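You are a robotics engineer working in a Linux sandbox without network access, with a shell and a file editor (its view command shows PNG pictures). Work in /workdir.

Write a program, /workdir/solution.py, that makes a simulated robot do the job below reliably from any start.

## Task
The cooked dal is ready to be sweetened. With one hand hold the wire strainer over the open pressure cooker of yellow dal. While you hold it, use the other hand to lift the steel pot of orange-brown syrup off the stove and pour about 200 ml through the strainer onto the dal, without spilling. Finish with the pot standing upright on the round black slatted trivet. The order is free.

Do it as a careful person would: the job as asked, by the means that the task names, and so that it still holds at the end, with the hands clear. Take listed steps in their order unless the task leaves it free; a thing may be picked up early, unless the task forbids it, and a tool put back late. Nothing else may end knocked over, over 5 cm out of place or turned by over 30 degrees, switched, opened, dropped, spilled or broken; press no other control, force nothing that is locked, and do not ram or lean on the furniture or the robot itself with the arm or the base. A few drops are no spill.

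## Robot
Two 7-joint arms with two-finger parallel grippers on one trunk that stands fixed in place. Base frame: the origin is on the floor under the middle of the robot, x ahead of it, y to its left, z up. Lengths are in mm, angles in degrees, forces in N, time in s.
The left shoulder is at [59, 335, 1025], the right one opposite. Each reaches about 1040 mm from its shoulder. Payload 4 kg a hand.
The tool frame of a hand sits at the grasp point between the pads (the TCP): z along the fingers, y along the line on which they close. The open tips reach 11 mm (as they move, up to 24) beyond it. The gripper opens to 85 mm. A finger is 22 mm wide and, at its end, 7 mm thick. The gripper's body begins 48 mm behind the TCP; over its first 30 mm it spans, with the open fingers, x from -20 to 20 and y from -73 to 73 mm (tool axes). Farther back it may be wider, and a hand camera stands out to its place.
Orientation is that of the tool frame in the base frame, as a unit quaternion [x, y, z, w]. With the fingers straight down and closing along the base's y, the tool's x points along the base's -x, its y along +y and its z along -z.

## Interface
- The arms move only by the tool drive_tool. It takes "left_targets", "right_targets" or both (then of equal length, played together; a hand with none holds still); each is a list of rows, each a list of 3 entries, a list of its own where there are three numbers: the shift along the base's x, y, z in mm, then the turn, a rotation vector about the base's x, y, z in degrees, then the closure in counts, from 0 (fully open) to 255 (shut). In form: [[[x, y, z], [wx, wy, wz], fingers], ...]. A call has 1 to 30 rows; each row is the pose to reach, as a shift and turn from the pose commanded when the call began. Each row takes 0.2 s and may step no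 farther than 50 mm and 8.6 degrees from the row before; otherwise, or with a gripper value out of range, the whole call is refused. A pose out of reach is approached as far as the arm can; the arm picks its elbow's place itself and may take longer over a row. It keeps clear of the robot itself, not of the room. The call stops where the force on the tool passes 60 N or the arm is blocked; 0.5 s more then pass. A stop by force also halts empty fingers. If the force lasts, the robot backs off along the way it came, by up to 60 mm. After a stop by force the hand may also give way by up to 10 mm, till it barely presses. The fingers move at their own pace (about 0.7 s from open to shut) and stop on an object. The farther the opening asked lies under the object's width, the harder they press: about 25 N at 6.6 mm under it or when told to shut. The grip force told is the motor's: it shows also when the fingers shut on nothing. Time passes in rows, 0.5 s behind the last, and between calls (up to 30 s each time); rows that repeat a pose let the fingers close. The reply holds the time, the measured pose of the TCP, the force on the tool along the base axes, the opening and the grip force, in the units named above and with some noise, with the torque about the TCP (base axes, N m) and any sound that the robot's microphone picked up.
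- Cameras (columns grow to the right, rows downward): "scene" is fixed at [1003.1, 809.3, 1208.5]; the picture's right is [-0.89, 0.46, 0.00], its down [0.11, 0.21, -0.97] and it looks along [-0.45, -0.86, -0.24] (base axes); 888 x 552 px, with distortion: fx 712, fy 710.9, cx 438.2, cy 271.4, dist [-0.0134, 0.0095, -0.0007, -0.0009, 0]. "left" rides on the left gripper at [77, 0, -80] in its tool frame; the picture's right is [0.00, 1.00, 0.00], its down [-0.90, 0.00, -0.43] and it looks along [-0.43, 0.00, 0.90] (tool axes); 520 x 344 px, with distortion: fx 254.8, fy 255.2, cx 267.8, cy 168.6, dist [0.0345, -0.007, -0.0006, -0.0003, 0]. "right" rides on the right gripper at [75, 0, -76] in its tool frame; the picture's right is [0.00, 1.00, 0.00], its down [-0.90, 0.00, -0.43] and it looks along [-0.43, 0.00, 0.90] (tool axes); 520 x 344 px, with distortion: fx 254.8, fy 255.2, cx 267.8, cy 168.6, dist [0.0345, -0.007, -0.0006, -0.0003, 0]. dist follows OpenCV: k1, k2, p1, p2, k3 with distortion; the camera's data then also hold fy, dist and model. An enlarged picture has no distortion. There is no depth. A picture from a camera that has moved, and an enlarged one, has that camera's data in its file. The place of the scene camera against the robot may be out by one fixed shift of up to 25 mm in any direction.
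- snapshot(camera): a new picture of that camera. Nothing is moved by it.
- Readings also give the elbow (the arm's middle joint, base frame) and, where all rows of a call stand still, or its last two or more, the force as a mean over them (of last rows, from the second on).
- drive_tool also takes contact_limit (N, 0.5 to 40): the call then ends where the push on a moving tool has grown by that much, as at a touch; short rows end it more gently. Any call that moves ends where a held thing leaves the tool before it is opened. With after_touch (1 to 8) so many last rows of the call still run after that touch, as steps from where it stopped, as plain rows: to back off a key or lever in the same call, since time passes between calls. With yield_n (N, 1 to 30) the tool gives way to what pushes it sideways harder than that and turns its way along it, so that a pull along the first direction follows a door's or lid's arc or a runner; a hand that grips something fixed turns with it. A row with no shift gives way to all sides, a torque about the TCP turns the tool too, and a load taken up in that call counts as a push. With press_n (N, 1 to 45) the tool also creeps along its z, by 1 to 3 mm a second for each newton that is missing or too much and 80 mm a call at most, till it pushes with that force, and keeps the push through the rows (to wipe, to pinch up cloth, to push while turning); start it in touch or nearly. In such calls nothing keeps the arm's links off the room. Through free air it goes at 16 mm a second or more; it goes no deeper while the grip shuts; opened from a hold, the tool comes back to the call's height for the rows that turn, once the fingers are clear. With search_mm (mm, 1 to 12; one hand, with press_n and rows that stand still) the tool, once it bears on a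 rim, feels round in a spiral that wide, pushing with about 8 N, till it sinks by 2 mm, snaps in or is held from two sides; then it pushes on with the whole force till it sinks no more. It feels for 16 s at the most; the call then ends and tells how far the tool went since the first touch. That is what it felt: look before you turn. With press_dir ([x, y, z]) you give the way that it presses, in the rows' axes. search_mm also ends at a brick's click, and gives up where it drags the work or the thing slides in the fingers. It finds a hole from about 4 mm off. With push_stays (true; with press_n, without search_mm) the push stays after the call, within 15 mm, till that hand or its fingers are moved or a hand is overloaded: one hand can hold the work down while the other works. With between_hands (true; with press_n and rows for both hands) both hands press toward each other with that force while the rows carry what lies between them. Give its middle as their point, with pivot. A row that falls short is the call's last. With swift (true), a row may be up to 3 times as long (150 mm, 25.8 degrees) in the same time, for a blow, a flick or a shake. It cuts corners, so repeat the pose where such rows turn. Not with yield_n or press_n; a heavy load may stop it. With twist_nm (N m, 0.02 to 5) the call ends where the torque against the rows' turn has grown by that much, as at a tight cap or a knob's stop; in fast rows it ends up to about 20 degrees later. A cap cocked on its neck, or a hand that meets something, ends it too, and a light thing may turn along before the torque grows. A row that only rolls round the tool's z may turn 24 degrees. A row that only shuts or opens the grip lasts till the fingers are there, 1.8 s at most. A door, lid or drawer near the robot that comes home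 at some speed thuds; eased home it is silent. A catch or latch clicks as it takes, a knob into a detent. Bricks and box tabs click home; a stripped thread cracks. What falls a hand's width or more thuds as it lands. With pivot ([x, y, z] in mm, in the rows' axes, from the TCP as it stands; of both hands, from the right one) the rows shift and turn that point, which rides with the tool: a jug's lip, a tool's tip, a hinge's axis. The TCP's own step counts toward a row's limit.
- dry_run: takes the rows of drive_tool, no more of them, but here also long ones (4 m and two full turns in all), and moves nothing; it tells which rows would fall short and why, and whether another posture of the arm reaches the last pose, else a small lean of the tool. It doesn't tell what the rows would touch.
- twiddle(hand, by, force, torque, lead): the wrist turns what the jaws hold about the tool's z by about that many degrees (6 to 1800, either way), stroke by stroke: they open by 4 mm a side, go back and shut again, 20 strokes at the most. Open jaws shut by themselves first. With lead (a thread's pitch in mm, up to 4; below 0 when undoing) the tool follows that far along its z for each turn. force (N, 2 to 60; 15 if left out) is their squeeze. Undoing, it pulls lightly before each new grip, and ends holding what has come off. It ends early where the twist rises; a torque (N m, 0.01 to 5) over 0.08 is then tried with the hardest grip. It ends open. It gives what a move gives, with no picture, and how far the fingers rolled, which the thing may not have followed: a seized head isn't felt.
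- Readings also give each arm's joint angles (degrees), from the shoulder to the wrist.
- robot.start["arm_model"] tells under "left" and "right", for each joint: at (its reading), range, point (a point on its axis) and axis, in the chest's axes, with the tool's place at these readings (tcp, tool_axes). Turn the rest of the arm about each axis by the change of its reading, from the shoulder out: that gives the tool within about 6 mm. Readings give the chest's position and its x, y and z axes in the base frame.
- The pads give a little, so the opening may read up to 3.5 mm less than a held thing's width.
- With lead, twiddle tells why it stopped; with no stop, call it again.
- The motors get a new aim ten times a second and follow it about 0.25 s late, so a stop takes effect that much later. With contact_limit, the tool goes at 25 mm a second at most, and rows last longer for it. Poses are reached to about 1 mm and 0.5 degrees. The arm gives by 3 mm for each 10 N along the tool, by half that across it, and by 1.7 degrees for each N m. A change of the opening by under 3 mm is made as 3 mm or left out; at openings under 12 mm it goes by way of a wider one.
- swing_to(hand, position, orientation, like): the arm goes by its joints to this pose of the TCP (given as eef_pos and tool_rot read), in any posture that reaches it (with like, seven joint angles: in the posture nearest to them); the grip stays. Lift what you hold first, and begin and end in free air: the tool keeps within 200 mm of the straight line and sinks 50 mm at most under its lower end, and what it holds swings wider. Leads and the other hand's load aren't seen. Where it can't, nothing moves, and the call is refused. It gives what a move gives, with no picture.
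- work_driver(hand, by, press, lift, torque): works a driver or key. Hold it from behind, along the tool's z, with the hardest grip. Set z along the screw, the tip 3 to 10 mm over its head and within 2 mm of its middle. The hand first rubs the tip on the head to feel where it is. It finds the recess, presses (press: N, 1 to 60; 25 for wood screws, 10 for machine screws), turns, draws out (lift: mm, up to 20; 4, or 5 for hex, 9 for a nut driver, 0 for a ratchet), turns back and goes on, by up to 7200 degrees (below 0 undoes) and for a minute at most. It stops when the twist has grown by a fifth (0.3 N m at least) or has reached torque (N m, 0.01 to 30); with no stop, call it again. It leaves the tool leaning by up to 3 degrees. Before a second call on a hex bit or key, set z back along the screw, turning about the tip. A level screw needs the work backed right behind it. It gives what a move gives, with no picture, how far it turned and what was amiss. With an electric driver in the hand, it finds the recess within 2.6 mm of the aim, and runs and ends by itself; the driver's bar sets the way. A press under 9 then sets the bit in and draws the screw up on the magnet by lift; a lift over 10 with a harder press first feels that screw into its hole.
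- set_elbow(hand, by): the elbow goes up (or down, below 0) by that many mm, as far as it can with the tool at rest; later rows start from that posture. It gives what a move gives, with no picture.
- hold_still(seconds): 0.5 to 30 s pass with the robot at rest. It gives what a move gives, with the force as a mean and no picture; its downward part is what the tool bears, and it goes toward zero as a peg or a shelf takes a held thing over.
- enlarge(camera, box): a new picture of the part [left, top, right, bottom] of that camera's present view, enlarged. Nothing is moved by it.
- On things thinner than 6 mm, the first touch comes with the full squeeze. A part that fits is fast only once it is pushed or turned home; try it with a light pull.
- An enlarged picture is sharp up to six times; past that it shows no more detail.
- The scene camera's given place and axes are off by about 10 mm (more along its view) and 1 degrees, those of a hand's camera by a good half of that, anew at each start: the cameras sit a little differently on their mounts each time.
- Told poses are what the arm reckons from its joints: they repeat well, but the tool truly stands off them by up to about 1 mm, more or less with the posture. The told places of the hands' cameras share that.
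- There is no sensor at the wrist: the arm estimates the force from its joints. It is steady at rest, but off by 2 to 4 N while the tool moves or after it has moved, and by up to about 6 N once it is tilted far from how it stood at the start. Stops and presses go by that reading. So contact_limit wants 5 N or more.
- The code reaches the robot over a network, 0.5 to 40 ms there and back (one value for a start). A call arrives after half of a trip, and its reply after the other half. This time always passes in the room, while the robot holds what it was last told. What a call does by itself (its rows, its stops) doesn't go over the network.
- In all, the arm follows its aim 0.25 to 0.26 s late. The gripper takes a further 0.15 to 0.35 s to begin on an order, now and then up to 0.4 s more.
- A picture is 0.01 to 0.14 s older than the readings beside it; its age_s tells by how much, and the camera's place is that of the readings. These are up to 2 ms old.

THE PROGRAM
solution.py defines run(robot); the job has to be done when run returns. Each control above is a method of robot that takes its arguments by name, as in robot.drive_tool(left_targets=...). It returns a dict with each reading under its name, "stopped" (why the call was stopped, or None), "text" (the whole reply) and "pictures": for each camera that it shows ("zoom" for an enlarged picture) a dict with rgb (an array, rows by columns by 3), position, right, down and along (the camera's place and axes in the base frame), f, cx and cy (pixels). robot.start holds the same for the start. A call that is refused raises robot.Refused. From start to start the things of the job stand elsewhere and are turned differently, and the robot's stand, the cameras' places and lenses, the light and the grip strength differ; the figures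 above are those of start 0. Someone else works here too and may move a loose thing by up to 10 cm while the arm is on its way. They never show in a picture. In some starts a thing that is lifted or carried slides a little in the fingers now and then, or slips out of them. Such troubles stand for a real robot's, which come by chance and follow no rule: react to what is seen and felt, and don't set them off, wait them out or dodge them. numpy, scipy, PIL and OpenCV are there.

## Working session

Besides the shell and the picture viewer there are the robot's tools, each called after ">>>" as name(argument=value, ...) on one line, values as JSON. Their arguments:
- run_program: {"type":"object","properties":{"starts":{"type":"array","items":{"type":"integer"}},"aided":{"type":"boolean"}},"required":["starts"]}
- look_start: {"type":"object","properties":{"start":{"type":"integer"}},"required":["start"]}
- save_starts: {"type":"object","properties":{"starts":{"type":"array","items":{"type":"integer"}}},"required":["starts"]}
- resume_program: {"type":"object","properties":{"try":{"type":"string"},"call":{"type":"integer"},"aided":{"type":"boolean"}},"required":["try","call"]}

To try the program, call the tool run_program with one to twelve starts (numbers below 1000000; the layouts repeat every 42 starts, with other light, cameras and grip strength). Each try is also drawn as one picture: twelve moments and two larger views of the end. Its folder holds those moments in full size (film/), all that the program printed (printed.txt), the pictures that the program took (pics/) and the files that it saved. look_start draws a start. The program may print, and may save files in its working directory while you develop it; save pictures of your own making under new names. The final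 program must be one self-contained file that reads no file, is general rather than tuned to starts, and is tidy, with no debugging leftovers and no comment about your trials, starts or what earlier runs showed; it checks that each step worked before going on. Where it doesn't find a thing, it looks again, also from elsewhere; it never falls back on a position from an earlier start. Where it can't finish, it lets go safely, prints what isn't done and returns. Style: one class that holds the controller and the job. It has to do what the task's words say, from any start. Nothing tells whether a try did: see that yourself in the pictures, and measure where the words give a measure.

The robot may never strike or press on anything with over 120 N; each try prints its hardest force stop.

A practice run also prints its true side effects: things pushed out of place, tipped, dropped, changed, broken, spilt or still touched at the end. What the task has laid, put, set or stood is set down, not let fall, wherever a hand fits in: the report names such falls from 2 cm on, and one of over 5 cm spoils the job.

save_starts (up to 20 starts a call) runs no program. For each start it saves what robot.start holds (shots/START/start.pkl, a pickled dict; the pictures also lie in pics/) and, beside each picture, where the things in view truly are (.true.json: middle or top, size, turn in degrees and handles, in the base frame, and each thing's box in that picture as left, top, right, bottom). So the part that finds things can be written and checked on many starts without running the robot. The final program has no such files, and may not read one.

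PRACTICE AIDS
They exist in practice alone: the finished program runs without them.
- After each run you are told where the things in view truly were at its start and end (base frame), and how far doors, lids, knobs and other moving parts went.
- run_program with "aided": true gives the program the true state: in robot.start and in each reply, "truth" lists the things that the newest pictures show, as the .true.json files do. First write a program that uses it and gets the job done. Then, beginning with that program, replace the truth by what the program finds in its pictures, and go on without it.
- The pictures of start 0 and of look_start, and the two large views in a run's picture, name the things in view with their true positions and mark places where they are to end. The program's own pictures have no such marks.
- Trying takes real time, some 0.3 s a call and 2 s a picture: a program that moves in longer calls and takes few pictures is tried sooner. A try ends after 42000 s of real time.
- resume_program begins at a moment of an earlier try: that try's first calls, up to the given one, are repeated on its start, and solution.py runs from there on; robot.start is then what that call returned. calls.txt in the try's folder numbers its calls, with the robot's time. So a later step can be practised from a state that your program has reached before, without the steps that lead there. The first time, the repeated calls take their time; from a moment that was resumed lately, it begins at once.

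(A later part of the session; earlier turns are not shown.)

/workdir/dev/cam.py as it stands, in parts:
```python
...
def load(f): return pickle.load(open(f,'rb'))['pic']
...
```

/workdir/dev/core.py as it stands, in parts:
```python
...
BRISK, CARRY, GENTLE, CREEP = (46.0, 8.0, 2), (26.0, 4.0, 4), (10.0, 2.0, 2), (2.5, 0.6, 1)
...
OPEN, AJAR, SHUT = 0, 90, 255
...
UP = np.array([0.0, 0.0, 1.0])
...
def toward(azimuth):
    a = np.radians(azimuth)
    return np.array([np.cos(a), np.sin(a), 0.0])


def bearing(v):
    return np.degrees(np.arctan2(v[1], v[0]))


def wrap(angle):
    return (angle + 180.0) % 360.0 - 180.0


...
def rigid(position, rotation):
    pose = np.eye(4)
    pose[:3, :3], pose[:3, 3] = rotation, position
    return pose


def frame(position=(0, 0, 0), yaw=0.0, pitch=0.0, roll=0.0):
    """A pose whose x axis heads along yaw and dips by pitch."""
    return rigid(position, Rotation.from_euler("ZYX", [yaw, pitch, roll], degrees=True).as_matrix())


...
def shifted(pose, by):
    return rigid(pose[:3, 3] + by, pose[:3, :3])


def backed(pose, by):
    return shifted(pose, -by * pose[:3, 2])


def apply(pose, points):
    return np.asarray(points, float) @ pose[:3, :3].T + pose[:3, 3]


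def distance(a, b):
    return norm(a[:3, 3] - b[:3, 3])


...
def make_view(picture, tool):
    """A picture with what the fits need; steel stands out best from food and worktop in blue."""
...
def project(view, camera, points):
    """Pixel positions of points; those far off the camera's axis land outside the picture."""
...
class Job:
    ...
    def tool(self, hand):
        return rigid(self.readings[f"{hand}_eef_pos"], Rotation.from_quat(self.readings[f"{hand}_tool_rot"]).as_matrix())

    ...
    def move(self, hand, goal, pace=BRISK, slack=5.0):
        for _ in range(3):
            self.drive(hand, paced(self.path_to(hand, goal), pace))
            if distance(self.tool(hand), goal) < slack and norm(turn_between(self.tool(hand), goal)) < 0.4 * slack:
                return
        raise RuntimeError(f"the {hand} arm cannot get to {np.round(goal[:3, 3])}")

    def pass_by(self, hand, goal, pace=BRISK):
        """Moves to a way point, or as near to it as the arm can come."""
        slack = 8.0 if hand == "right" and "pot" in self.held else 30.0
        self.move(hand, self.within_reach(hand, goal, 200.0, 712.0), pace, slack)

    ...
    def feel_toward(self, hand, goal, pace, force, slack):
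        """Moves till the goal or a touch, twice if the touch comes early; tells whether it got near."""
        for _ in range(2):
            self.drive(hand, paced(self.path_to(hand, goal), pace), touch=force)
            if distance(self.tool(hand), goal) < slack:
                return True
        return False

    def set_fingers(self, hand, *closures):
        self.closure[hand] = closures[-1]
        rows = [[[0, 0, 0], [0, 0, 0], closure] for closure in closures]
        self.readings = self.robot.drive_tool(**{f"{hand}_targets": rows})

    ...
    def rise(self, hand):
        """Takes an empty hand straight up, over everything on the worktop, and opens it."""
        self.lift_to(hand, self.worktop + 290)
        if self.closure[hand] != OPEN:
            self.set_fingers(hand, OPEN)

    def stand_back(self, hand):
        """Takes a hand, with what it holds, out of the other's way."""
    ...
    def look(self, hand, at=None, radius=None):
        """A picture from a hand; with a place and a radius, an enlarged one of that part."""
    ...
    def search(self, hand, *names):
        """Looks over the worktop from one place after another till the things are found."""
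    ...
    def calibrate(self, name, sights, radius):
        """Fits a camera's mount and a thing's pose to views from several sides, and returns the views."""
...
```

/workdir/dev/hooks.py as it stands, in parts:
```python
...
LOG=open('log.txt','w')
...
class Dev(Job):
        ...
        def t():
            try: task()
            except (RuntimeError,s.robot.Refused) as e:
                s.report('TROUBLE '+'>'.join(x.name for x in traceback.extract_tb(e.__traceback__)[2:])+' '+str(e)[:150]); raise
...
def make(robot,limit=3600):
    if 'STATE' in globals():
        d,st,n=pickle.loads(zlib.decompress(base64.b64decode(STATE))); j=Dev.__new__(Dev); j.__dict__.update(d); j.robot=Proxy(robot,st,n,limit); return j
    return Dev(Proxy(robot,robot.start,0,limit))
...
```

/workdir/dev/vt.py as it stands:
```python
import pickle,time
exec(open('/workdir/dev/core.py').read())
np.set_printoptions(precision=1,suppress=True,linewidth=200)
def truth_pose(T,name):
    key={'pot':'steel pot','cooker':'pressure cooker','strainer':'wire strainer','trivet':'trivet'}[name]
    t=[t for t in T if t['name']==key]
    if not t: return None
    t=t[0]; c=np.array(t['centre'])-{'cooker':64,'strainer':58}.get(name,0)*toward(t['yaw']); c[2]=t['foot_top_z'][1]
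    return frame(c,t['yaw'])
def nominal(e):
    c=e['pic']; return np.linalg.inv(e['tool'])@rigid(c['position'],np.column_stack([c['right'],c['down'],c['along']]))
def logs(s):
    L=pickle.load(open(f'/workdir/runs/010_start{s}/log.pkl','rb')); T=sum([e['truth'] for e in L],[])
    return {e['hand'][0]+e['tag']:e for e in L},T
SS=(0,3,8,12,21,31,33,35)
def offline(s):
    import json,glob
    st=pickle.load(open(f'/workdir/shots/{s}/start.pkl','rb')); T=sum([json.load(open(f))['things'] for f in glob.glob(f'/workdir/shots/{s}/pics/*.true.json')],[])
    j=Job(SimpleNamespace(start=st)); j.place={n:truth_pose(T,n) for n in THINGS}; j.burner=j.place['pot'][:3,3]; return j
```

```bash
cd /workdir && sed -n 730,1020p dev/core.py
```

```text
    def plan_pour(self):
        """Where to hold the strainer and from which side to pour, with both arms at ease and apart."""
        cooker, options = self.place["cooker"][:3, 3], []
        grip = inv(self.held["pot"]) if "pot" in self.held else self.grip_for_pot()[1]
        steepest = tilt_for_volume(self.full_ml - WANTED_ML - TAIL_ML)
        for offset, handle, heading in product((0, 15, 30), range(60, 121, 10), range(70, 131, 10)):
            ring = cooker + offset * toward(bearing(self.arm["left"].shoulder - cooker)) + 27 * UP
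            staging = frame((*(ring - (POT_RADIUS + 130) * toward(heading))[:2], self.burner[2] + 28), heading)
            left = self.tool_for("strainer", frame(ring, handle))
            rights = [pot @ grip for pot in (staging, *(pouring_pose(ring, heading, t) for t in (0, steepest)))]
            gap = spheres_gap(self.limb("left", left), self.limb("right", rights[-1]))
            margin = min(self.ease("left", left), gap - 40, *(self.ease("right", right) for right in rights))
            score = min(margin, 25) + 0.1 * margin - 0.2 * offset - 0.05 * abs(heading - handle)
            options.append((score, SimpleNamespace(ring=ring, handle=handle, heading=heading, staging=staging)))
        self.plan = max(options, key=lambda option: option[0])[1]

    def strainer_over_cooker(self, lift=0.0):
        return self.tool_for("strainer", frame(self.plan.ring + lift * UP, self.plan.handle))

    def make_way(self, grip, *tools):
        """Holds the strainer as near over the cooker as the way of the right arm and the pot allows."""
        stops = [np.vstack([self.limb("right", tool), placed(tool @ inv(grip), BODIES["pot"])]) for tool in tools]
        way = np.vstack([a + t * (b - a) for a, b in zip(stops, stops[1:]) for t in np.linspace(0, 1, 8)])
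        for aside in range(0, 601, 20):
            goal = self.within_reach("left", shifted(self.strainer_over_cooker(50), (0, aside, 0)), 240.0, 705.0)
            strainer = placed(goal @ self.held["strainer"], BODIES["strainer"])
            if spheres_gap(self.limb("left", goal), way) > 70 and spheres_gap(strainer, way) > 25:
                break
        self.lift_to("left", goal[2, 3], CARRY)
        self.pass_by("left", goal, CARRY)

    def grip_for_pot(self):
        """The firmest grip on the standing pot that the arm can reach and lift."""
        centre, options = self.place["pot"][:3, 3], []
        outward = bearing(centre - self.arm["right"].shoulder)
        slants = ((64, 35), (63, 35), (62, 35), (62, 38), (61, 38), (60, 40))
        for aside, slant in product((0, 25, -25, 50, -50, 75), slants):
            grip = pot_grip(*slant)
            heading = outward + aside - bearing(-backed(grip, self.arm["right"].hand)[:3, 3])
            tool = frame(centre, heading) @ grip
            margin = min(self.ease("right", tool), self.ease("right", backed(tool, 65)), self.room_gap(placed(tool, HAND)))
            options.append((min(margin, 7), tool, grip))
        return max(options, key=lambda option: option[0])[1:]

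    def grip_for_strainer(self):
        """The grip with the most lean that the hand has room for: lean gives reach at the cooker."""
        def margin(lean):
            tool = self.place["strainer"] @ strainer_grip(lean)
            return min(self.room_gap(placed(tool, HAND[1:])), self.ease("left", tool) + 10, 20)

        grip = strainer_grip(max((25, 20, 15, 10, 5, 0), key=margin))
        return self.place["strainer"] @ grip, grip

    def spot_on_trivet(self):
        """The pot's pose on the trivet: its flange clear of the stove, the hand clear of everything."""
        centre = self.place["trivet"][:3, 3] + POT_HEIGHT * UP
        flange = arc(POT_RADIUS, spacing=8.0)[:, :4] * (1, 1, 1, 0)
        spots = [centre + offset * toward(a) for offset in (0, 4, 8, 12, 16, 20) for a in range(0, 360, 30)]
        spot = max(spots, key=lambda s: min(self.room_gap(placed(frame(s), flange)), 8) - 0.1 * norm(s - centre))

        def margin(heading):
            tool = self.tool_for("pot", frame(spot, heading))
            gap = self.room_gap(placed(tool, HAND))
            return min(gap, self.ease("right", tool), self.ease("right", shifted(tool, 160 * UP)) + 40, 45)

        return frame(spot, max(range(-30, 181, 5), key=lambda h: margin(h) - 0.02 * abs(h - 80)))

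    # Taking and leaving

    def take(self, name, grip_for, stand_off):
        """Brings the open fingers round a thing, looking again on the way, and shuts them."""
        hand = self.HAND_OF[name]
        self.disturbed.add(name)
        ready = backed(grip_for()[0], stand_off)
        self.rise(hand)
        self.closure[hand] = AJAR
        if ready[2, 3] < self.worktop + 230:
            self.pass_by(hand, shifted(ready, (self.worktop + 240 - ready[2, 3]) * UP))
        self.pass_by(hand, ready, CARRY)
        if not self.stands_still(self.look(hand), hand, name):
            raise RuntimeError(f"the {name} is no longer where it was")
        goal, grip = grip_for()
        self.move(hand, backed(goal, 45), GENTLE)
        if self.feel_toward(hand, goal, GENTLE, 9, 3) and self.stands_still(self.look(hand), hand, name):
            self.set_fingers(hand, 150, 185, SHUT, SHUT)
            if self.has_hold(hand):
                self.held[name] = inv(grip)
                return
        self.let_go(name)
        raise RuntimeError(f"the {name} was not between the fingers")

    def lift_off(self, name, *shifts):
        """Lifts a thing a little; if it does not follow the fingers, it is set down again."""
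        hand, seat = self.HAND_OF[name], self.held[name]
        path = [shifted(self.tool(hand), by) for by in (0 * UP, *shifts)]
        self.drive(hand, paced(path, (5.0, 1.0, 2)))
        self.check_seat(name)
        if angle_between(seat[:3, 2], self.held[name][:3, 2]) > 8:
            self.drive(hand, paced(path[::-1], (5.0, 1.0, 2)))
            self.let_go(name)
            raise RuntimeError(f"the {name} turned in the fingers")

    def let_go(self, name):
        hand = self.HAND_OF[name]
        if name in self.held:
            self.place[name] = self.pose_of(name)
            del self.held[name]
        if self.closure[hand] != AJAR:
            self.set_fingers(hand, 185, 150, AJAR, AJAR)
        self.pass_by(hand, backed(self.tool(hand), 65), GENTLE)

    def lower_onto(self, name, pose, press):
        """Lowers a thing till it stands at a pose; tells whether nothing stopped it sooner."""
        hand = self.HAND_OF[name]
        self.check_seat(name)
        self.move(hand, self.tool_for(name, shifted(pose, 12 * UP)), GENTLE)
        return self.feel_toward(hand, self.tool_for(name, shifted(pose, -press * UP)), CREEP, 7, press + 5)

    # The steps of the job

    def survey(self):
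        self.stand_back("left")
        self.search("right", "cooker", "pot")
        sights = [(-25, 48, 290, 60, -12), (25, 45, 290, 60, 12), (0, 58, 280, -10, 0), (-10, 45, 290, -80, 0)]
        views = self.calibrate("pot", sights, 125)
        self.burner = self.place["pot"][:3, 3]
        pots = [fit([view], self.mount["right"], self.place["pot"], outline_of("pot"), (3, 3, 3, 0, 0, 0))[0]
                for view in views]
        self.full_ml = self.left_ml = self.measure_syrup(views, pots)
        self.find("cooker")
        self.stand_back("right")
        self.search("left", "strainer", "trivet")
        sights = [(0, 85, 300, -10, 0), (60, 62, 300, 20, 0), (-60, 62, 300, -20, 0), (0, 80, 320, 100, 0)]
        self.calibrate("strainer", sights, 190)
        self.worktop = self.place["strainer"][2, 3] - STRAINER_HEIGHT
        self.find("trivet")
        self.strainer_home = self.place["strainer"]

    def take_strainer(self):
        if "strainer" in self.disturbed:
            self.stand_back("right")
            self.find("strainer")
        self.take("strainer", self.grip_for_strainer, 70)
        self.strainer_at_home = False
        self.lift_off("strainer", 20 * UP)

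    def take_pot(self):
        if "pot" in self.disturbed:
            self.stand_back("left")
            self.find("pot")
        if "strainer" in self.held:
            self.plan_pour()
            tool, grip = self.grip_for_pot()
            self.make_way(grip, self.tool("right"), backed(tool, 65), tool, self.plan.staging @ grip)
        self.take("pot", self.grip_for_pot, 65)
        inward = toward(bearing(-self.outreach("right", self.tool("right"))))
        self.lift_off("pot", 16 * UP, 30 * UP + 14 * inward)

    def line_up(self):
        """Brings the strainer into the cooker's mouth and the pot's lip over the strainer."""
        self.plan_pour()
        self.make_way(inv(self.held["pot"]), self.tool("right"), self.tool_for("pot", self.plan.staging))
        self.stand_back("right")
        self.pass_by("left", self.strainer_over_cooker(50), CARRY)
        if not self.stands_still(self.check_seat("strainer"), "left", "cooker"):
            self.pass_by("left", self.strainer_over_cooker(200), CARRY)
            before = self.place["cooker"]
            seen = detect(self.look("left"), self.mount["left"], "cooker", before[:3, 3], 200)
            if seen is None:
                self.stand_back("left")
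                raise RuntimeError("cannot see the cooker under the strainer")
            if distance(seen, before) > 9:
                self.place["cooker"] = seen
                raise RuntimeError("the cooker is no longer where it was")
            self.pass_by("left", self.strainer_over_cooker(50), CARRY)
        self.move("left", self.strainer_over_cooker(), GENTLE)
        self.check_seat("pot")
        self.move("right", self.tool_for("pot", pouring_pose(self.plan.ring, self.plan.heading, 0)), CARRY)

    def steady_strainer(self):
        """Brings the strainer back under the lip if it has slid in the fingers."""
        self.check_seat("strainer")
        if norm(self.pose_of("strainer")[:3, 3] - self.plan.ring) > 6:
            self.move("left", self.strainer_over_cooker(), GENTLE)

    def tilt_pot(self, end, pace):
        start = tilt_of(self.pose_of("pot"))
        tilts = np.linspace(start, end, int(abs(end - start) / 2) + 2)[1:]
        path = [self.tool_for("pot", pouring_pose(self.plan.ring, self.plan.heading, tilt)) for tilt in tilts]
        self.drive("right", paced([self.tool("right")] + path, pace))

    def pour(self):
        """Tilts the pot on, a little ahead of the flow, till its level has sunk by the amount."""
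        self.steady_strainer()
        self.check_seat("pot")
        try:
            self.tilt_pot(tilt_for_volume(self.left_ml + 160), TIPPING)
            self.left_ml = self.gauge()
            if not self.pouring_begun:
                self.full_ml, self.pouring_begun = self.left_ml, True
            aim = self.full_ml - WANTED_ML
            self.steady_strainer()
            self.tilt_pot(tilt_for_volume(self.left_ml + 20), GENTLE)
            for _ in range(16):
                if self.left_ml < aim + AFTERFLOW_ML:
                    break
                self.tilt_pot(tilt_for_volume(max(self.left_ml - HEAD_ML, aim - TAIL_ML)), POURING)
                self.steady_strainer()
                self.left_ml = self.gauge()
        finally:
            if "pot" in self.held:
                self.tilt_pot(0, TIPPING)
        self.wait(2)
        self.left_ml = self.gauge()

    def return_strainer(self):
        self.stand_back("right")
        self.check_seat("strainer")
        self.stand_back("left")
        self.pass_by("left", self.tool_for("strainer", shifted(self.strainer_home, 50 * UP)), CARRY)
        if not self.lower_onto("strainer", self.strainer_home, 0.5):
            raise RuntimeError("something is in the strainer's place")
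        self.let_go("strainer")
        self.strainer_at_home = True
        self.rise("left")

    def watch_trivet(self):
        """Aims the left camera at the trivet from the side that the pot leaves free, and returns its picture."""
        centre = self.place["trivet"][:3, 3]
        self.rise("left")
        self.pass_by("left", self.vantage("left", centre, -60 - bearing(centre - self.arm["left"].shoulder), 42, 400, 0))
        return self.look("left", centre, 150)

    def set_pot_down(self):
        self.stand_back("right")
        self.watch_trivet()
        self.check_seat("pot")
        spot = self.spot_on_trivet()
        self.carry_over("pot", spot, self.plan.staging[2, 3])
        self.move("right", self.tool_for("pot", shifted(spot, 50 * UP)), CARRY)
        self.look("left", self.place["trivet"][:3, 3], 150)
        if not self.lower_onto("pot", spot, 7):
            raise RuntimeError("something is in the pot's way")
        self.look("left", self.place["trivet"][:3, 3], 150)
        self.let_go("pot")
        self.rise("right")
        self.look("left", self.place["trivet"][:3, 3] + 40 * UP, 150)
        self.pot_on_trivet = True

    def poured_ml(self):
        return self.full_ml - self.left_ml

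    def work(self):
        """Does what is left of the job."""
        if self.strainer_home is None:
            self.survey()
        for _ in range(3):
            if self.poured_ml() > WANTED_ML - SHORT_ML:
                break
            if "strainer" not in self.held:
                self.take_strainer()
            if "pot" not in self.held:
                self.take_pot()
            self.line_up()
            self.pour()
        self.put_away()

    def put_away(self):
        if not self.strainer_at_home:
            if "strainer" not in self.held:
                self.take_strainer()
            self.return_strainer()
        if not self.pot_on_trivet:
            if "pot" not in self.held:
                self.take_pot()
            self.set_pot_down()

    def keep_trying(self, task, times):
        for _ in range(times):
            try:
                task()
                return True
            except (RuntimeError, self.robot.Refused) as trouble:
                print(f"Trouble: {trouble}.")
        return False

    def run(self):
        self.keep_trying(self.work, TROUBLES)
```

```bash
cd /workdir && cat dev/hooks.py dev/mk.py dev/r6.py dev/r5.py
```

```text
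# ---------------- dev hooks (not part of the final program)
import sys, random, pickle, time, base64, zlib, traceback
np.set_printoptions(precision=1, suppress=True, linewidth=200)
KEY={'pot':'steel pot','cooker':'pressure cooker','strainer':'wire strainer','trivet':'trivet'}
LOG=open('log.txt','w')
class Stop(BaseException): pass
class Proxy:
    def __init__(s, robot, start, n=0, limit=3600):
        s.r=robot; s.start=start; s.Refused=robot.Refused; s.n=n; s.t0=time.time(); s.limit=limit; s.truth={}; s.last=None; s.trace=open('trace.txt','w')
        for t in start.get('truth') or []: s.truth[t['name']]=t
    def __getattr__(s,name):
        f=getattr(s.r,name)
        def call(**k):
            if time.time()-s.t0>s.limit: raise Stop('watchdog')
            t=time.time(); r=f(**k); s.n+=1; s.last=r
            for x in r.get('truth') or []: s.truth[x['name']]=x
            h='left' if 'left_targets' in k or k.get('camera')=='left' or k.get('hand')=='left' else 'right'
            st=[x.name for x in traceback.extract_stack()[:-1] if x.name not in('run','<module>')][-5:]
            s.trace.write(f"{s.n} {name[:5]} {h[0]} {'>'.join(st)} n{len(k.get(h+'_targets',[]))} t{r.get('clock',0):.1f} real{time.time()-t:.1f} p{np.array(r.get(h+'_eef_pos',[0]))} q{np.round(r.get(h+'_joint angles',[0])).astype(int)} w{r.get(h+'_gripper_width')} g{r.get(h+'_grasp_force')} F{np.array(r.get(h+'_force',[0]))} {r.get('stopped') or ''}\n"); s.trace.flush()
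            return r
        return call
class Dev(Job):
    def true(s,name):
        t=s.robot.truth.get(KEY[name])
        if not t: return None
        c=np.array(t['centre'])-{'cooker':64,'strainer':58}.get(name,0)*toward(t['yaw']); c[2]=t['foot_top_z'][1]
        return frame(c,t['yaw']),t['tilt']
    def report(s,tag,*names):
        o=f'[{s.robot.n} t{s.readings["clock"]:.0f} r{time.time()-s.robot.t0:.0f}] {tag}'
        for n in names:
            p=s.pose_of(n) if n in s.held else s.place.get(n); t=s.true(n)
            if p is None: continue
            o+=f' | {n[:4]} '+(f'{p[:3,3]} yaw {bearing(p[:3,0]):.0f} tilt {tilt_of(p):.1f}' if t is None else f'err {p[:3,3]-t[0][:3,3]} yaw {wrap(bearing(p[:3,0])-bearing(t[0][:3,0])) if THINGS[n].turns==360 else 0:.0f} tilt {tilt_of(p):.1f}/{t[1]}')
        LOG.write(o+'\n'); LOG.flush()
    def look(s,hand,*a):
        v=Job.look(s,hand,*a); st=[x.name for x in traceback.extract_stack()[:-1]][-2:]
        pickle.dump(dict(pic=list(s.robot.last['pictures'].values())[0],tool=v.tool,hand=hand,mount=s.mount[hand],truth=list(s.robot.truth.values()),place=s.place,held=s.held,where=st,width=s.readings[hand+'_gripper_width']),open(f'v{s.robot.n:03d}_{hand[0]}_{st[-1]}.pkl','wb'))
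        return v
    def stands_still(s,view,hand,name,*a):
        sh=fit([view], s.mount[hand], s.place[name], outline_of(name), (6,6,1,0,0,2 if THINGS[name].turns else 0), reaches=(9,5,3,2))[2]
        r=Job.stands_still(s,view,hand,name,*a); s.report(f'still {r} {sh:.2f}',name); return r
    def check_seat(s,name):
        old=s.held[name]; v=Job.check_seat(s,name); d=inv(old)@s.held[name]
        s.report(f'seat {norm(d[:3,3]):.1f}mm {turn_between(np.eye(4),d)[:2]} w{s.readings[s.HAND_OF[name]+"_gripper_width"]} g{s.readings[s.HAND_OF[name]+"_grasp_force"]:.0f}',name); return v
    def calibrate(s,name,*a):
        v=Job.calibrate(s,name,*a); s.report('cal',name); return v
    def find(s,name): Job.find(s,name); s.report('find',name)
    def measure_syrup(s,v,p):
        r=Job.measure_syrup(s,v,p); s.report(f'syrup {r:.0f} at {tilt_of(p[0]):.1f} hold {volume_at_tilt(tilt_of(p[0])):.0f} F{s.readings["right_force"][2]} {s.readings["left_force"][2]}'); return r
    def keep_trying(s,task,times):
        def t():
            try: task()
            except (RuntimeError,s.robot.Refused) as e:
                s.report('TROUBLE '+'>'.join(x.name for x in traceback.extract_tb(e.__traceback__)[2:])+' '+str(e)[:150]); raise
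        return Job.keep_trying(s,t,times)
    def mark(s,tag):
        d={k:v for k,v in s.__dict__.items() if k!='robot'}; d['readings']={k:v for k,v in s.readings.items() if k!='pictures'}
        st=dict(s.robot.start); st['pictures']={k:{**p,'rgb':p['rgb']*0} for k,p in st['pictures'].items()}
        pickle.dump((d,st,s.robot.n),open(f'mark_{tag}.pkl','wb')); s.report('MARK '+tag)
def make(robot,limit=3600):
    if 'STATE' in globals():
        d,st,n=pickle.loads(zlib.decompress(base64.b64decode(STATE))); j=Dev.__new__(Dev); j.__dict__.update(d); j.robot=Proxy(robot,st,n,limit); return j
    return Dev(Proxy(robot,robot.start,0,limit))
def steps(j,*names):
    try:
        for n in names:
            (getattr(j,n) if isinstance(n,str) else (lambda:n(j)))(); j.mark(n if isinstance(n,str) else n.__name__)
    except (Exception,Stop): print(traceback.format_exc()[-900:]); j.mark('fail')
def marked(cls,*names):
    for n in names:
        def f(s,*a,_f=getattr(cls,n),_n=n):
            r=_f(s,*a); s.mark(f'{s.robot.n:03d}_{_n}'); return r
        f.__name__=n; setattr(cls,n,f)
marked(Dev,'survey','take_strainer','take_pot','line_up','pour','return_strainer','set_pot_down')
# usage: mk.py main.py [mark.pkl]
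import sys,base64,zlib,pickle
s=open('/workdir/dev/core.py').read()+open('/workdir/dev/hooks.py').read()
if len(sys.argv)>2:
    b=open(sys.argv[2],'rb').read(); s+=f'STATE={base64.b64encode(zlib.compress(b))!r}\n'; print('resume at call',pickle.loads(b)[2])
open('/workdir/solution.py','w').write(s+open(sys.argv[1]).read()); compile(open('/workdir/solution.py').read(),'s','exec')
KEYS={(438, 398): (68, 15, 48), (418, 363): (67, 25, 47), (412, 357): (68, 15, 48), (392, 451): (67, 25, 47), (414, 364): (67, 33, 48), (392, 456): (68, 15, 48), (341, 368): (68, 15, 48), (417, 368): (68, 15, 48), (418, 438): (67, 25, 47), (323, 418): (69, 25, 52), (363, 401): (67, 25, 47), (412, 366): (67, 28, 48)}
def pot_grip2(steep, lean, depth):
    slant = frame(pitch=steep)
    inward, across, along = slant[:3, 0], slant[:3, 2], np.array([0.0, -1.0, 0.0])
    cos, sin = np.cos(np.radians(lean)), np.sin(np.radians(lean))
    z, x = cos * inward + sin * along, cos * along - sin * inward
    width = 18.5 * across[0] - 4.0 * across[2] + 1.5
    tip = np.array([-POT_RADIUS, 0.0, -1.0]) + depth * inward + ((37.5*sin-22*cos)/2+5*lean/35) * along
    return rigid(tip - 24.0 * z + 11.0 * x + across * width / 2, np.column_stack([x, np.cross(z, x), z]))

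REC=[]
def both(s,goals,pace):
    rows={}
    for h,g in goals.items():
        b=s.tool(h); rows[h]=[[(p-b)[:3,3].tolist(),turn_between(b,p).tolist(),s.closure[h]] for p in paced(s.path_to(h,g),pace)]
    n=max(map(len,rows.values()))
    s.readings=s.robot.drive_tool(**{f'{h}_targets':r+[r[-1]]*(n-len(r)) for h,r in rows.items()})
def exp(s):
    st=s.robot.start; var=KEYS[min(KEYS,key=lambda k:abs(k[0]-st['left_eef_pos'][0])+abs(k[1]-st['right_eef_pos'][0]))]; print('variant',var)
    s.survey()
    def grip_for():
        centre=s.place['pot'][:3,3]; grip=pot_grip2(*var)
        heading=bearing(centre-s.arm['right'].shoulder)-bearing(-backed(grip,s.arm['right'].hand)[:3,3])
        return frame(centre,heading)@grip,grip
    def note(tag):
        e=dict(tag=tag,t=s.readings['clock'],real=time.time()-s.robot.t0)
        for n,h in (('pot','right'),('strainer','left')):
            if n in s.held:
                s.look(h); e[n]=(dict(s.robot.truth[KEY[n]]),s.tool(h),s.readings[h+'_gripper_width'],s.readings[h+'_grasp_force'],s.held[n])
        REC.append(e); pickle.dump(REC,open('rec.pkl','wb')); return e
    s.keep_trying(lambda:(s.take_strainer(),s.lift_to('left',1060,CARRY)),3)
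    A=frame((400,430,1070),bearing(s.tool('left')[:3,0]))@inv(frame((0,0,0),bearing(s.tool('left')[:3,0])))@rigid((0,0,0),s.tool('left')[:3,:3])
    s.pass_by('left',A,CARRY); A=s.tool('left'); n=0
    for rnd in range(4):
        s.take('pot',grip_for,65); base=s.tool('right'); note('shut')
        s.move('right',shifted(base,25*UP),(5,1,2),12); e=note('lift'); c0=apply(inv(e['pot'][1]),e['pot'][0]['centre'])
        for leg in range(24):
            goals={'right':shifted(base,(-60,-200,48) if leg%2==0 else (0,0,40))}
            if 'strainer' in s.held and s.has_hold('left'): goals['left']=shifted(A,(0,200*(1-n%2),0))
            both(s,goals,CARRY); n+=1; e=note(f'leg{n}')
            if not s.has_hold('right'): return
            if e['pot'][0]['tilt']>7 or n>=24: break
        t=e['pot'][0]; s.held['pot']=inv(s.tool('right'))@frame(np.array(t['centre'])+36*UP,bearing(s.pose_of('pot')[:3,0]),max(t['tilt']-1,0))
        if n>=24: return
        spot=frame(s.burner,bearing(s.pose_of('pot')[:3,0]))
        s.move('right',s.tool_for('pot',shifted(spot,30*UP)),CARRY,14)
        s.feel_toward('right',s.tool_for('pot',shifted(spot,-4*UP)),(5,1,1),7,10); s.let_go('pot'); s.place['pot']=spot
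def run(robot):
    j=make(robot,1700)
    try: exp(j)
    except (Exception,Stop) as e: print(repr(e)[:150])
KEYS={4378: (66, 0, 44), 3915: (66, 15, 45), 4136: (68, 15, 48), 3923: (67, 25, 47), 3406: (64, 35, 42.5), 4171: (66, 35, 46), 4122: (64, 0, 41), 4175: (68, 0, 48)}
def pot_grip2(steep, lean, depth):
    slant = frame(pitch=steep)
    inward, across, along = slant[:3, 0], slant[:3, 2], np.array([0.0, -1.0, 0.0])
    cos, sin = np.cos(np.radians(lean)), np.sin(np.radians(lean))
    z, x = cos * inward + sin * along, cos * along - sin * inward
    width = 18.5 * across[0] - 4.0 * across[2] + 1.5
    tip = np.array([-POT_RADIUS, 0.0, -1.0]) + depth * inward + ((37.5*sin-22*cos)/2+5*lean/35) * along
    return rigid(tip - 24.0 * z + 11.0 * x + across * width / 2, np.column_stack([x, np.cross(z, x), z]))
VAR={3:(66,0,44),10:(68,0,48),12:(68,15,48),14:(67,25,47),15:(64,35,42.5),24:(66,35,46),32:(64,0,41),37:(68,0,48)}
def edge(H):
    P=apply(H,arc(90,spacing=.2,height=-1)[:,:3]); P=P[norm(P,axis=1)<60]; return P[np.argmin(np.abs(P[:,0]))]
def exp(s):
    import json
    T=s.robot.truth; key=int(round(s.robot.start['left_eef_pos'][0]*10))
    var=KEYS[min(KEYS,key=lambda k:abs(k-key))]; print('variant',var)
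    s.stand_back('left'); s.search('right','cooker','pot')
    s.calibrate('pot',[(-25, 48, 290, 60, -12), (25, 45, 290, 60, 12), (0, 58, 280, -10, 0), (-10, 45, 290, -80, 0)],125)
    s.burner=s.place['pot'][:3,3].copy(); home=frame(s.burner)
    def grip_for():
        centre=s.place['pot'][:3,3]; grip=pot_grip2(*var)
        heading=bearing(centre-s.arm['right'].shoulder)-bearing(-backed(grip,s.arm['right'].hand)[:3,3])
        return frame(centre,heading)@grip,grip
    n=0
    for rnd in range(3):
        s.take('pot',grip_for,65); nominal=s.held['pot']
        def note(tag):
            s.check_seat('pot'); H=s.held['pot']; t=s.robot.truth['steel pot']
            LOG.write(f"   ## {tag} edge {edge(H)} turn {turn_between(nominal,H)} truecentre {apply(inv(s.tool('right')),t['centre'])} yawrel {wrap(t['yaw']-bearing(s.tool('right')[:3,1])):.1f} tilt {t['tilt']} w {s.readings['right_gripper_width']}\n"); LOG.flush()
        def side(tag):
            c=s.robot.start['pictures']['scene']; v=make_view(c,None); cam=rigid(c['position'],np.column_stack([c['right'],c['down'],c['along']]))
            u=project(v,cam,s.tool('right')[:3,3]); r=s.robot.enlarge(camera='scene',box=[int(u[0]-70),int(u[1]-50),int(u[0]+70),int(u[1]+40)])
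            cv2.imwrite(f'side_{rnd}_{tag}.png',np.asarray(r['pictures']['zoom']['rgb'])[...,::-1])
        note('shut'); base=s.tool('right')
        s.move('right',shifted(base,25*UP),(5,1,2),12); note('lift'); side('lift')
        first=edge(s.held['pot'])[2]
        for leg in range(16):
            s.move('right',shifted(base,(-60,-200,40) if leg%2==0 else (0,0,28)),CARRY,12); n+=1; note(f'leg{n}')
            if edge(s.held['pot'])[2]>(-14.5 if var[1]>30 and var[2]<44 else -11): break
        side('end')
        s.move('right',s.tool_for('pot',frame(s.burner+20*UP,bearing(s.pose_of('pot')[:3,0]))),CARRY,12)
        s.lower_onto('pot',frame(s.burner,bearing(s.pose_of('pot')[:3,0])),5); s.let_go('pot')
        if n>=24: break
def run(robot):
    j=make(robot,1800); steps(j,exp)
```

```bash
cd /workdir && cat dev/r7.py dev/g4.py; ls runs | tail -30; cat runs/018*/trace.txt | cut -c1-220 | tail -12; cat dev/kin.py | head -80
```

```text
def exp(s):
    s.stand_back('left'); s.search('right','cooker','pot')
    s.calibrate('pot',[(-25, 48, 290, 60, -12), (25, 45, 290, 60, 12), (0, 58, 280, -10, 0), (-10, 45, 290, -80, 0)],125)
    c=s.place['pot'][:3,3].copy(); s.burner=c
    o=c+(0,-450,-85)
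    s.rise('right'); s.lift_to('right',1200)
    s.pass_by('right',s.vantage('right',o,0,65,300,0)); s.look('right',o,125)
    s.pass_by('right',s.vantage('right',o,0,35,330,90)); s.look('right',o,120)
    for head in (15,50):
        sl=frame((0,0,0),head,12); z,y=sl[:3,0],sl[:3,2]
        for sign in (-1,):
            tool=rigid(c-(0,0,30)-150*toward(head)+15*UP,np.column_stack([np.cross(sign*y,z),sign*y,z]))
            s.pass_by('right',shifted(tool,100*UP)); s.pass_by('right',tool,CARRY); s.look('right',c-(0,0,70),130); print(head,sign,tool[:3,0],s.readings['right_joint angles'])
    s.look('right')
def run(robot):
    j=make(robot,900)
    try: exp(j)
    except (Exception,Stop) as e: print(repr(e)[:150])
exec(open('/workdir/dev/vt.py').read())
import sys
run=sys.argv[1]
for s in sys.argv[2:]:
    R=pickle.load(open(f'/workdir/runs/{run}_start{s}/rec.pkl','rb'))
    print('==',s,open(f'/workdir/runs/{run}_start{s}/printed.txt').readline().strip(),'g',R[0]['pot'][3],'last',R[-1]['tag'])
    for n in ('pot','strainer'):
        o=[];prev=None
        for e in R:
            if n not in e: continue
            t,T,w,g,H=e[n]; c=apply(inv(T),t['centre']); yaw=wrap(t['yaw']-bearing(T[:3,1]))
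            if e['tag']=='shut' and n=='pot': prev=None
            if prev is not None and (norm(c-prev[0])>1.9 or abs(wrap(yaw-prev[1]))>1.6 or (n=='strainer' and abs(t['tilt']-prev[2])>1)):
                d=c-prev[0]; o.append(f"{e['tag'].replace('leg','')}:({d[0]:.0f},{d[1]:.0f},{d[2]:.0f})y{wrap(yaw-prev[1]):.0f}t{t['tilt']}w{w:.0f}")
            prev=c,yaw,t['tilt']
        print('  ',n[:3],' '.join(o))
014_start0
014_start2
014_start20
014_start27
014_start3
014_start34
014_start39
014_start6
015_start10
015_start12
015_start14
015_start15
015_start24
015_start3
015_start32
015_start37
016_start10
016_start12
016_start14
016_start15
016_start2
016_start20
016_start24
016_start3
016_start32
016_start37
016_start4
016_start5
017_start24
018_start24
14 drive r exp>lift_to>pass_by>move>drive n3 t24.7 real2.3 p[ 693.7  -39.2 1199.2] q[  4  24 -24  70  -4  40  84] w85.2 g0.1 F[ 1.5  1.3 -1.7] 
15 drive r _run_code>exp>pass_by>move>drive n14 t28.1 real4.7 p[ 685.9 -384.6 1094.4] q[ 2 18 10 90 -8 32  6] w85.2 g0.0 F[ 1.   2.4 -1.4] 
16 enlar r _run_module_as_main>_run_code>exp>look>look n0 t0.0 real1.9 p[0] q[0] wNone gNone F[0] 
17 drive r _run_code>exp>pass_by>move>drive n14 t31.4 real5.0 p[ 636.9 -330.2 1071.4] q[  71   29   77  114  -12    7 -101] w85.2 g0.2 F[ 1.8  0.1 -0.4] 
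18 enlar r _run_module_as_main>_run_code>exp>look>look n0 t0.0 real1.7 p[0] q[0] wNone gNone F[0] 
19 drive r _run_code>exp>pass_by>move>drive n9 t33.8 real3.7 p[ 674.3   11.9 1104.5] q[  75   36   53  110  -12  -27 -110] w85.2 g0.1 F[ 1.3  1.2 -1.4] 
20 drive r _run_code>exp>pass_by>move>drive n7 t35.7 real5.5 p[ 673.4   11.1 1006. ] q[  71   48   48  114  -14  -40 -116] w85.2 g0.0 F[ 2.9  0.8 -1.1] 
21 enlar r _run_module_as_main>_run_code>exp>look>look n0 t0.0 real5.1 p[0] q[0] wNone gNone F[0] 
22 drive r _run_code>exp>pass_by>move>drive n6 t37.8 real3.9 p[ 721.9  -64.3 1105.1] q[  13   34   14   98   66  -56 -139] w85.2 g0.1 F[ 1.7  2.1 -1.3] 
23 drive r _run_code>exp>pass_by>move>drive n7 t39.7 real3.5 p[ 722.4  -65.4 1005.5] q[  12   44   13  102   56  -63 -124] w85.2 g0.2 F[1.7 3.3 0.1] 
24 enlar r _run_module_as_main>_run_code>exp>look>look n0 t0.0 real1.8 p[0] q[0] wNone gNone F[0] 
25 snaps r _run_module_as_main>_run_code>exp>look>look n0 t0.0 real0.6 p[0] q[0] wNone gNone F[0] 
import numpy as np, pickle
from scipy.spatial.transform import Rotation as Rot
def fk(m,q,chest=np.array([0,0,1024.8])):
    R=np.eye(3); t=np.zeros(3); pts=[]; axs=[]
    for a,p,at,x in zip(m['axis'],m['point'],m['at'],q):
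        a=np.array(a);p=np.array(p); pts.append(R@p+t+chest); axs.append(R@a)
        r=Rot.from_rotvec(a/np.linalg.norm(a)*np.radians(x-at)).as_matrix()
        t=t+R@(p-r@p); R=R@r
    return R@np.array(m['tcp'])+t+chest, R@np.array(m['tool_axes']).T, np.array(pts), np.array(axs)
if __name__=='__main__':
    m=pickle.load(open('shots/0/start.pkl','rb'))['arm_model']['right']
    for q in ([27.6,62.3,27.5,19.8,-28.7,65.2,-82.9],[24.3,67.8,27.8,4.3,-28.7,75.2,-87.4],[30.5,51.3,28.2,32.2,-27.8,65.0,-79.9]):
        p,R,pts,_=fk(m,q); print(p.round(1),R[:,2].round(3),np.linalg.norm(pts[5]-pts[1]),np.linalg.norm(p-pts[5]))
```

```bash
cd /workdir
cat > dev/r8.py <<'E'
KEYS={(418, 363): [(8,15),(0,22),(25,10)], (412, 357): [(0,22),(15,12),(25,10)], (438, 398): [(15,12),(25,10),(8,15)]}
def clamp(pitch, depth):
    sl=frame(pitch=pitch); z,up=sl[:3,0],sl[:3,2]
    tip=np.array([-67.5,0,-74.])+depth*z
    width=(np.array([-73.,0,0])-tip)@up
    return rigid(tip-15*z+up*width/2,np.column_stack([np.cross(-up,z),-up,z]))
REC=[]
def exp(s):
    st=s.robot.start; import random
    print(st['left_eef_pos'],st['right_eef_pos'])
    var=PLAN[min(PLAN,key=lambda k:abs(k[0]-st['left_eef_pos'][0])+abs(k[1]-st['right_eef_pos'][0]))]
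    s.stand_back('left'); s.search('right','cooker','pot')
    s.calibrate('pot',[(-25, 48, 290, 60, -12), (25, 45, 290, 60, 12), (0, 58, 280, -10, 0), (-10, 45, 290, -80, 0)],125)
    s.burner=s.place['pot'][:3,3].copy(); s.has_hold=lambda h:True
    def side(tag):
        c=s.robot.start['pictures']['scene']; v=make_view(c,None); cam=rigid(c['position'],np.column_stack([c['right'],c['down'],c['along']]))
        u=project(v,cam,s.tool('right')[:3,3]); r=s.robot.enlarge(camera='scene',box=[int(u[0]-110),int(u[1]-70),int(u[0]+110),int(u[1]+66)])
        cv2.imwrite(f'side_{tag}.png',np.asarray(r['pictures']['zoom']['rgb'])[...,::-1])
    def note(tag):
        s.look('right'); t=dict(s.robot.truth['steel pot']); T=s.tool('right')
        e=dict(tag=tag,t=t,T=T,w=s.readings['right_gripper_width'],g=s.readings['right_grasp_force']); REC.append(e); pickle.dump(REC,open('rec.pkl','wb'))
        LOG.write(f"## {tag} c {apply(inv(T),t['centre'])} yaw {wrap(t['yaw']-bearing(T[:3,2])):.1f} tilt {t['tilt']} w {e['w']} g {e['g']} F {s.readings['right_force']} r{time.time()-s.robot.t0:.0f}\n"); LOG.flush(); return e
    for k,v in enumerate(var):
        grip=clamp(*v); tool=frame(s.place['pot'][:3,3],8)@grip; ready=shifted(tool,-70*toward(8)+70*np.tan(np.radians(v[0]))*UP)
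        s.closure['right']=OPEN
        if k==0: s.rise('right'); s.pass_by('right',shifted(ready,110*UP))
        s.move('right',ready,CARRY); note(f'ready {v}')
        s.move('right',backed(tool,45),GENTLE)
        if not s.feel_toward('right',tool,GENTLE,9,3): side(f'{k}_stop'); print('stopped',v,distance(s.tool('right'),tool)); s.move('right',ready,GENTLE); continue
        side(f'{k}_open'); s.set_fingers('right',20,40,SHUT,SHUT); s.held['pot']=inv(grip); note('shut'); base=s.tool('right')
        s.move('right',shifted(base,25*UP),(5,1,2),12); note('lift'); side(f'{k}_lift')
        for leg in range(12):
            s.move('right',shifted(base,(-60,-200,48) if leg%2==0 else (0,0,40)),CARRY,12); e=note(f'leg{leg}')
            if e['t']['tilt']>9: break
        s.move('right',shifted(base,40*UP),CARRY,12); side(f'{k}_end')
        s.feel_toward('right',shifted(base,-3*UP),(5,1,1),7,10); del s.held['pot']
        s.set_fingers('right',40,20,OPEN,OPEN); s.move('right',backed(s.tool('right'),70),GENTLE,12); e=note('down')
        s.place['pot']=frame((*e['t']['centre'][:2],s.burner[2]))
def run(robot):
    j=make(robot,1500)
    try: exp(j)
    except (Exception,Stop) as e: print(repr(e)[:150])
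E
python3 - <<'E'
import pickle
for s in (24,5,4,32,15,20):
    import os
    p=f'/workdir/shots/{s}/start.pkl'
    if os.path.exists(p):
        d=pickle.load(open(p,'rb')); print(s,d['left_eef_pos'],d['right_eef_pos'])
E
```

```text
24 [417.1, 193.6, 1125.2] [368.4, -73.4, 1158.6]
5 [418.0, 191.3, 1150.4] [437.9, -139.9, 1124.9]
4 [323.1, 193.3, 1205.4] [417.5, -192.9, 1157.3]
32 [412.2, 204.2, 1125.0] [357.0, -118.3, 1213.4]
15 [340.6, 160.5, 1182.5] [367.6, -80.4, 1203.8]
20 [363.2, 98.7, 1174.2] [400.7, -226.3, 1147.5]
```

```bash
cd /workdir && python3 - <<'E'
s=open('dev/r8.py').read().split('\n')
s[0]="PLAN={(417,368):[(8,15),(0,22),(25,10)],(418,438):[(0,22),(15,12),(25,10)],(323,418):[(15,12),(25,10),(8,15)],(412,357):[(25,10),(0,22),(15,12)]}"
open('dev/r8.py','w').write('\n'.join(s))
E
python3 dev/mk.py dev/r8.py
```

```text
(no output)
```

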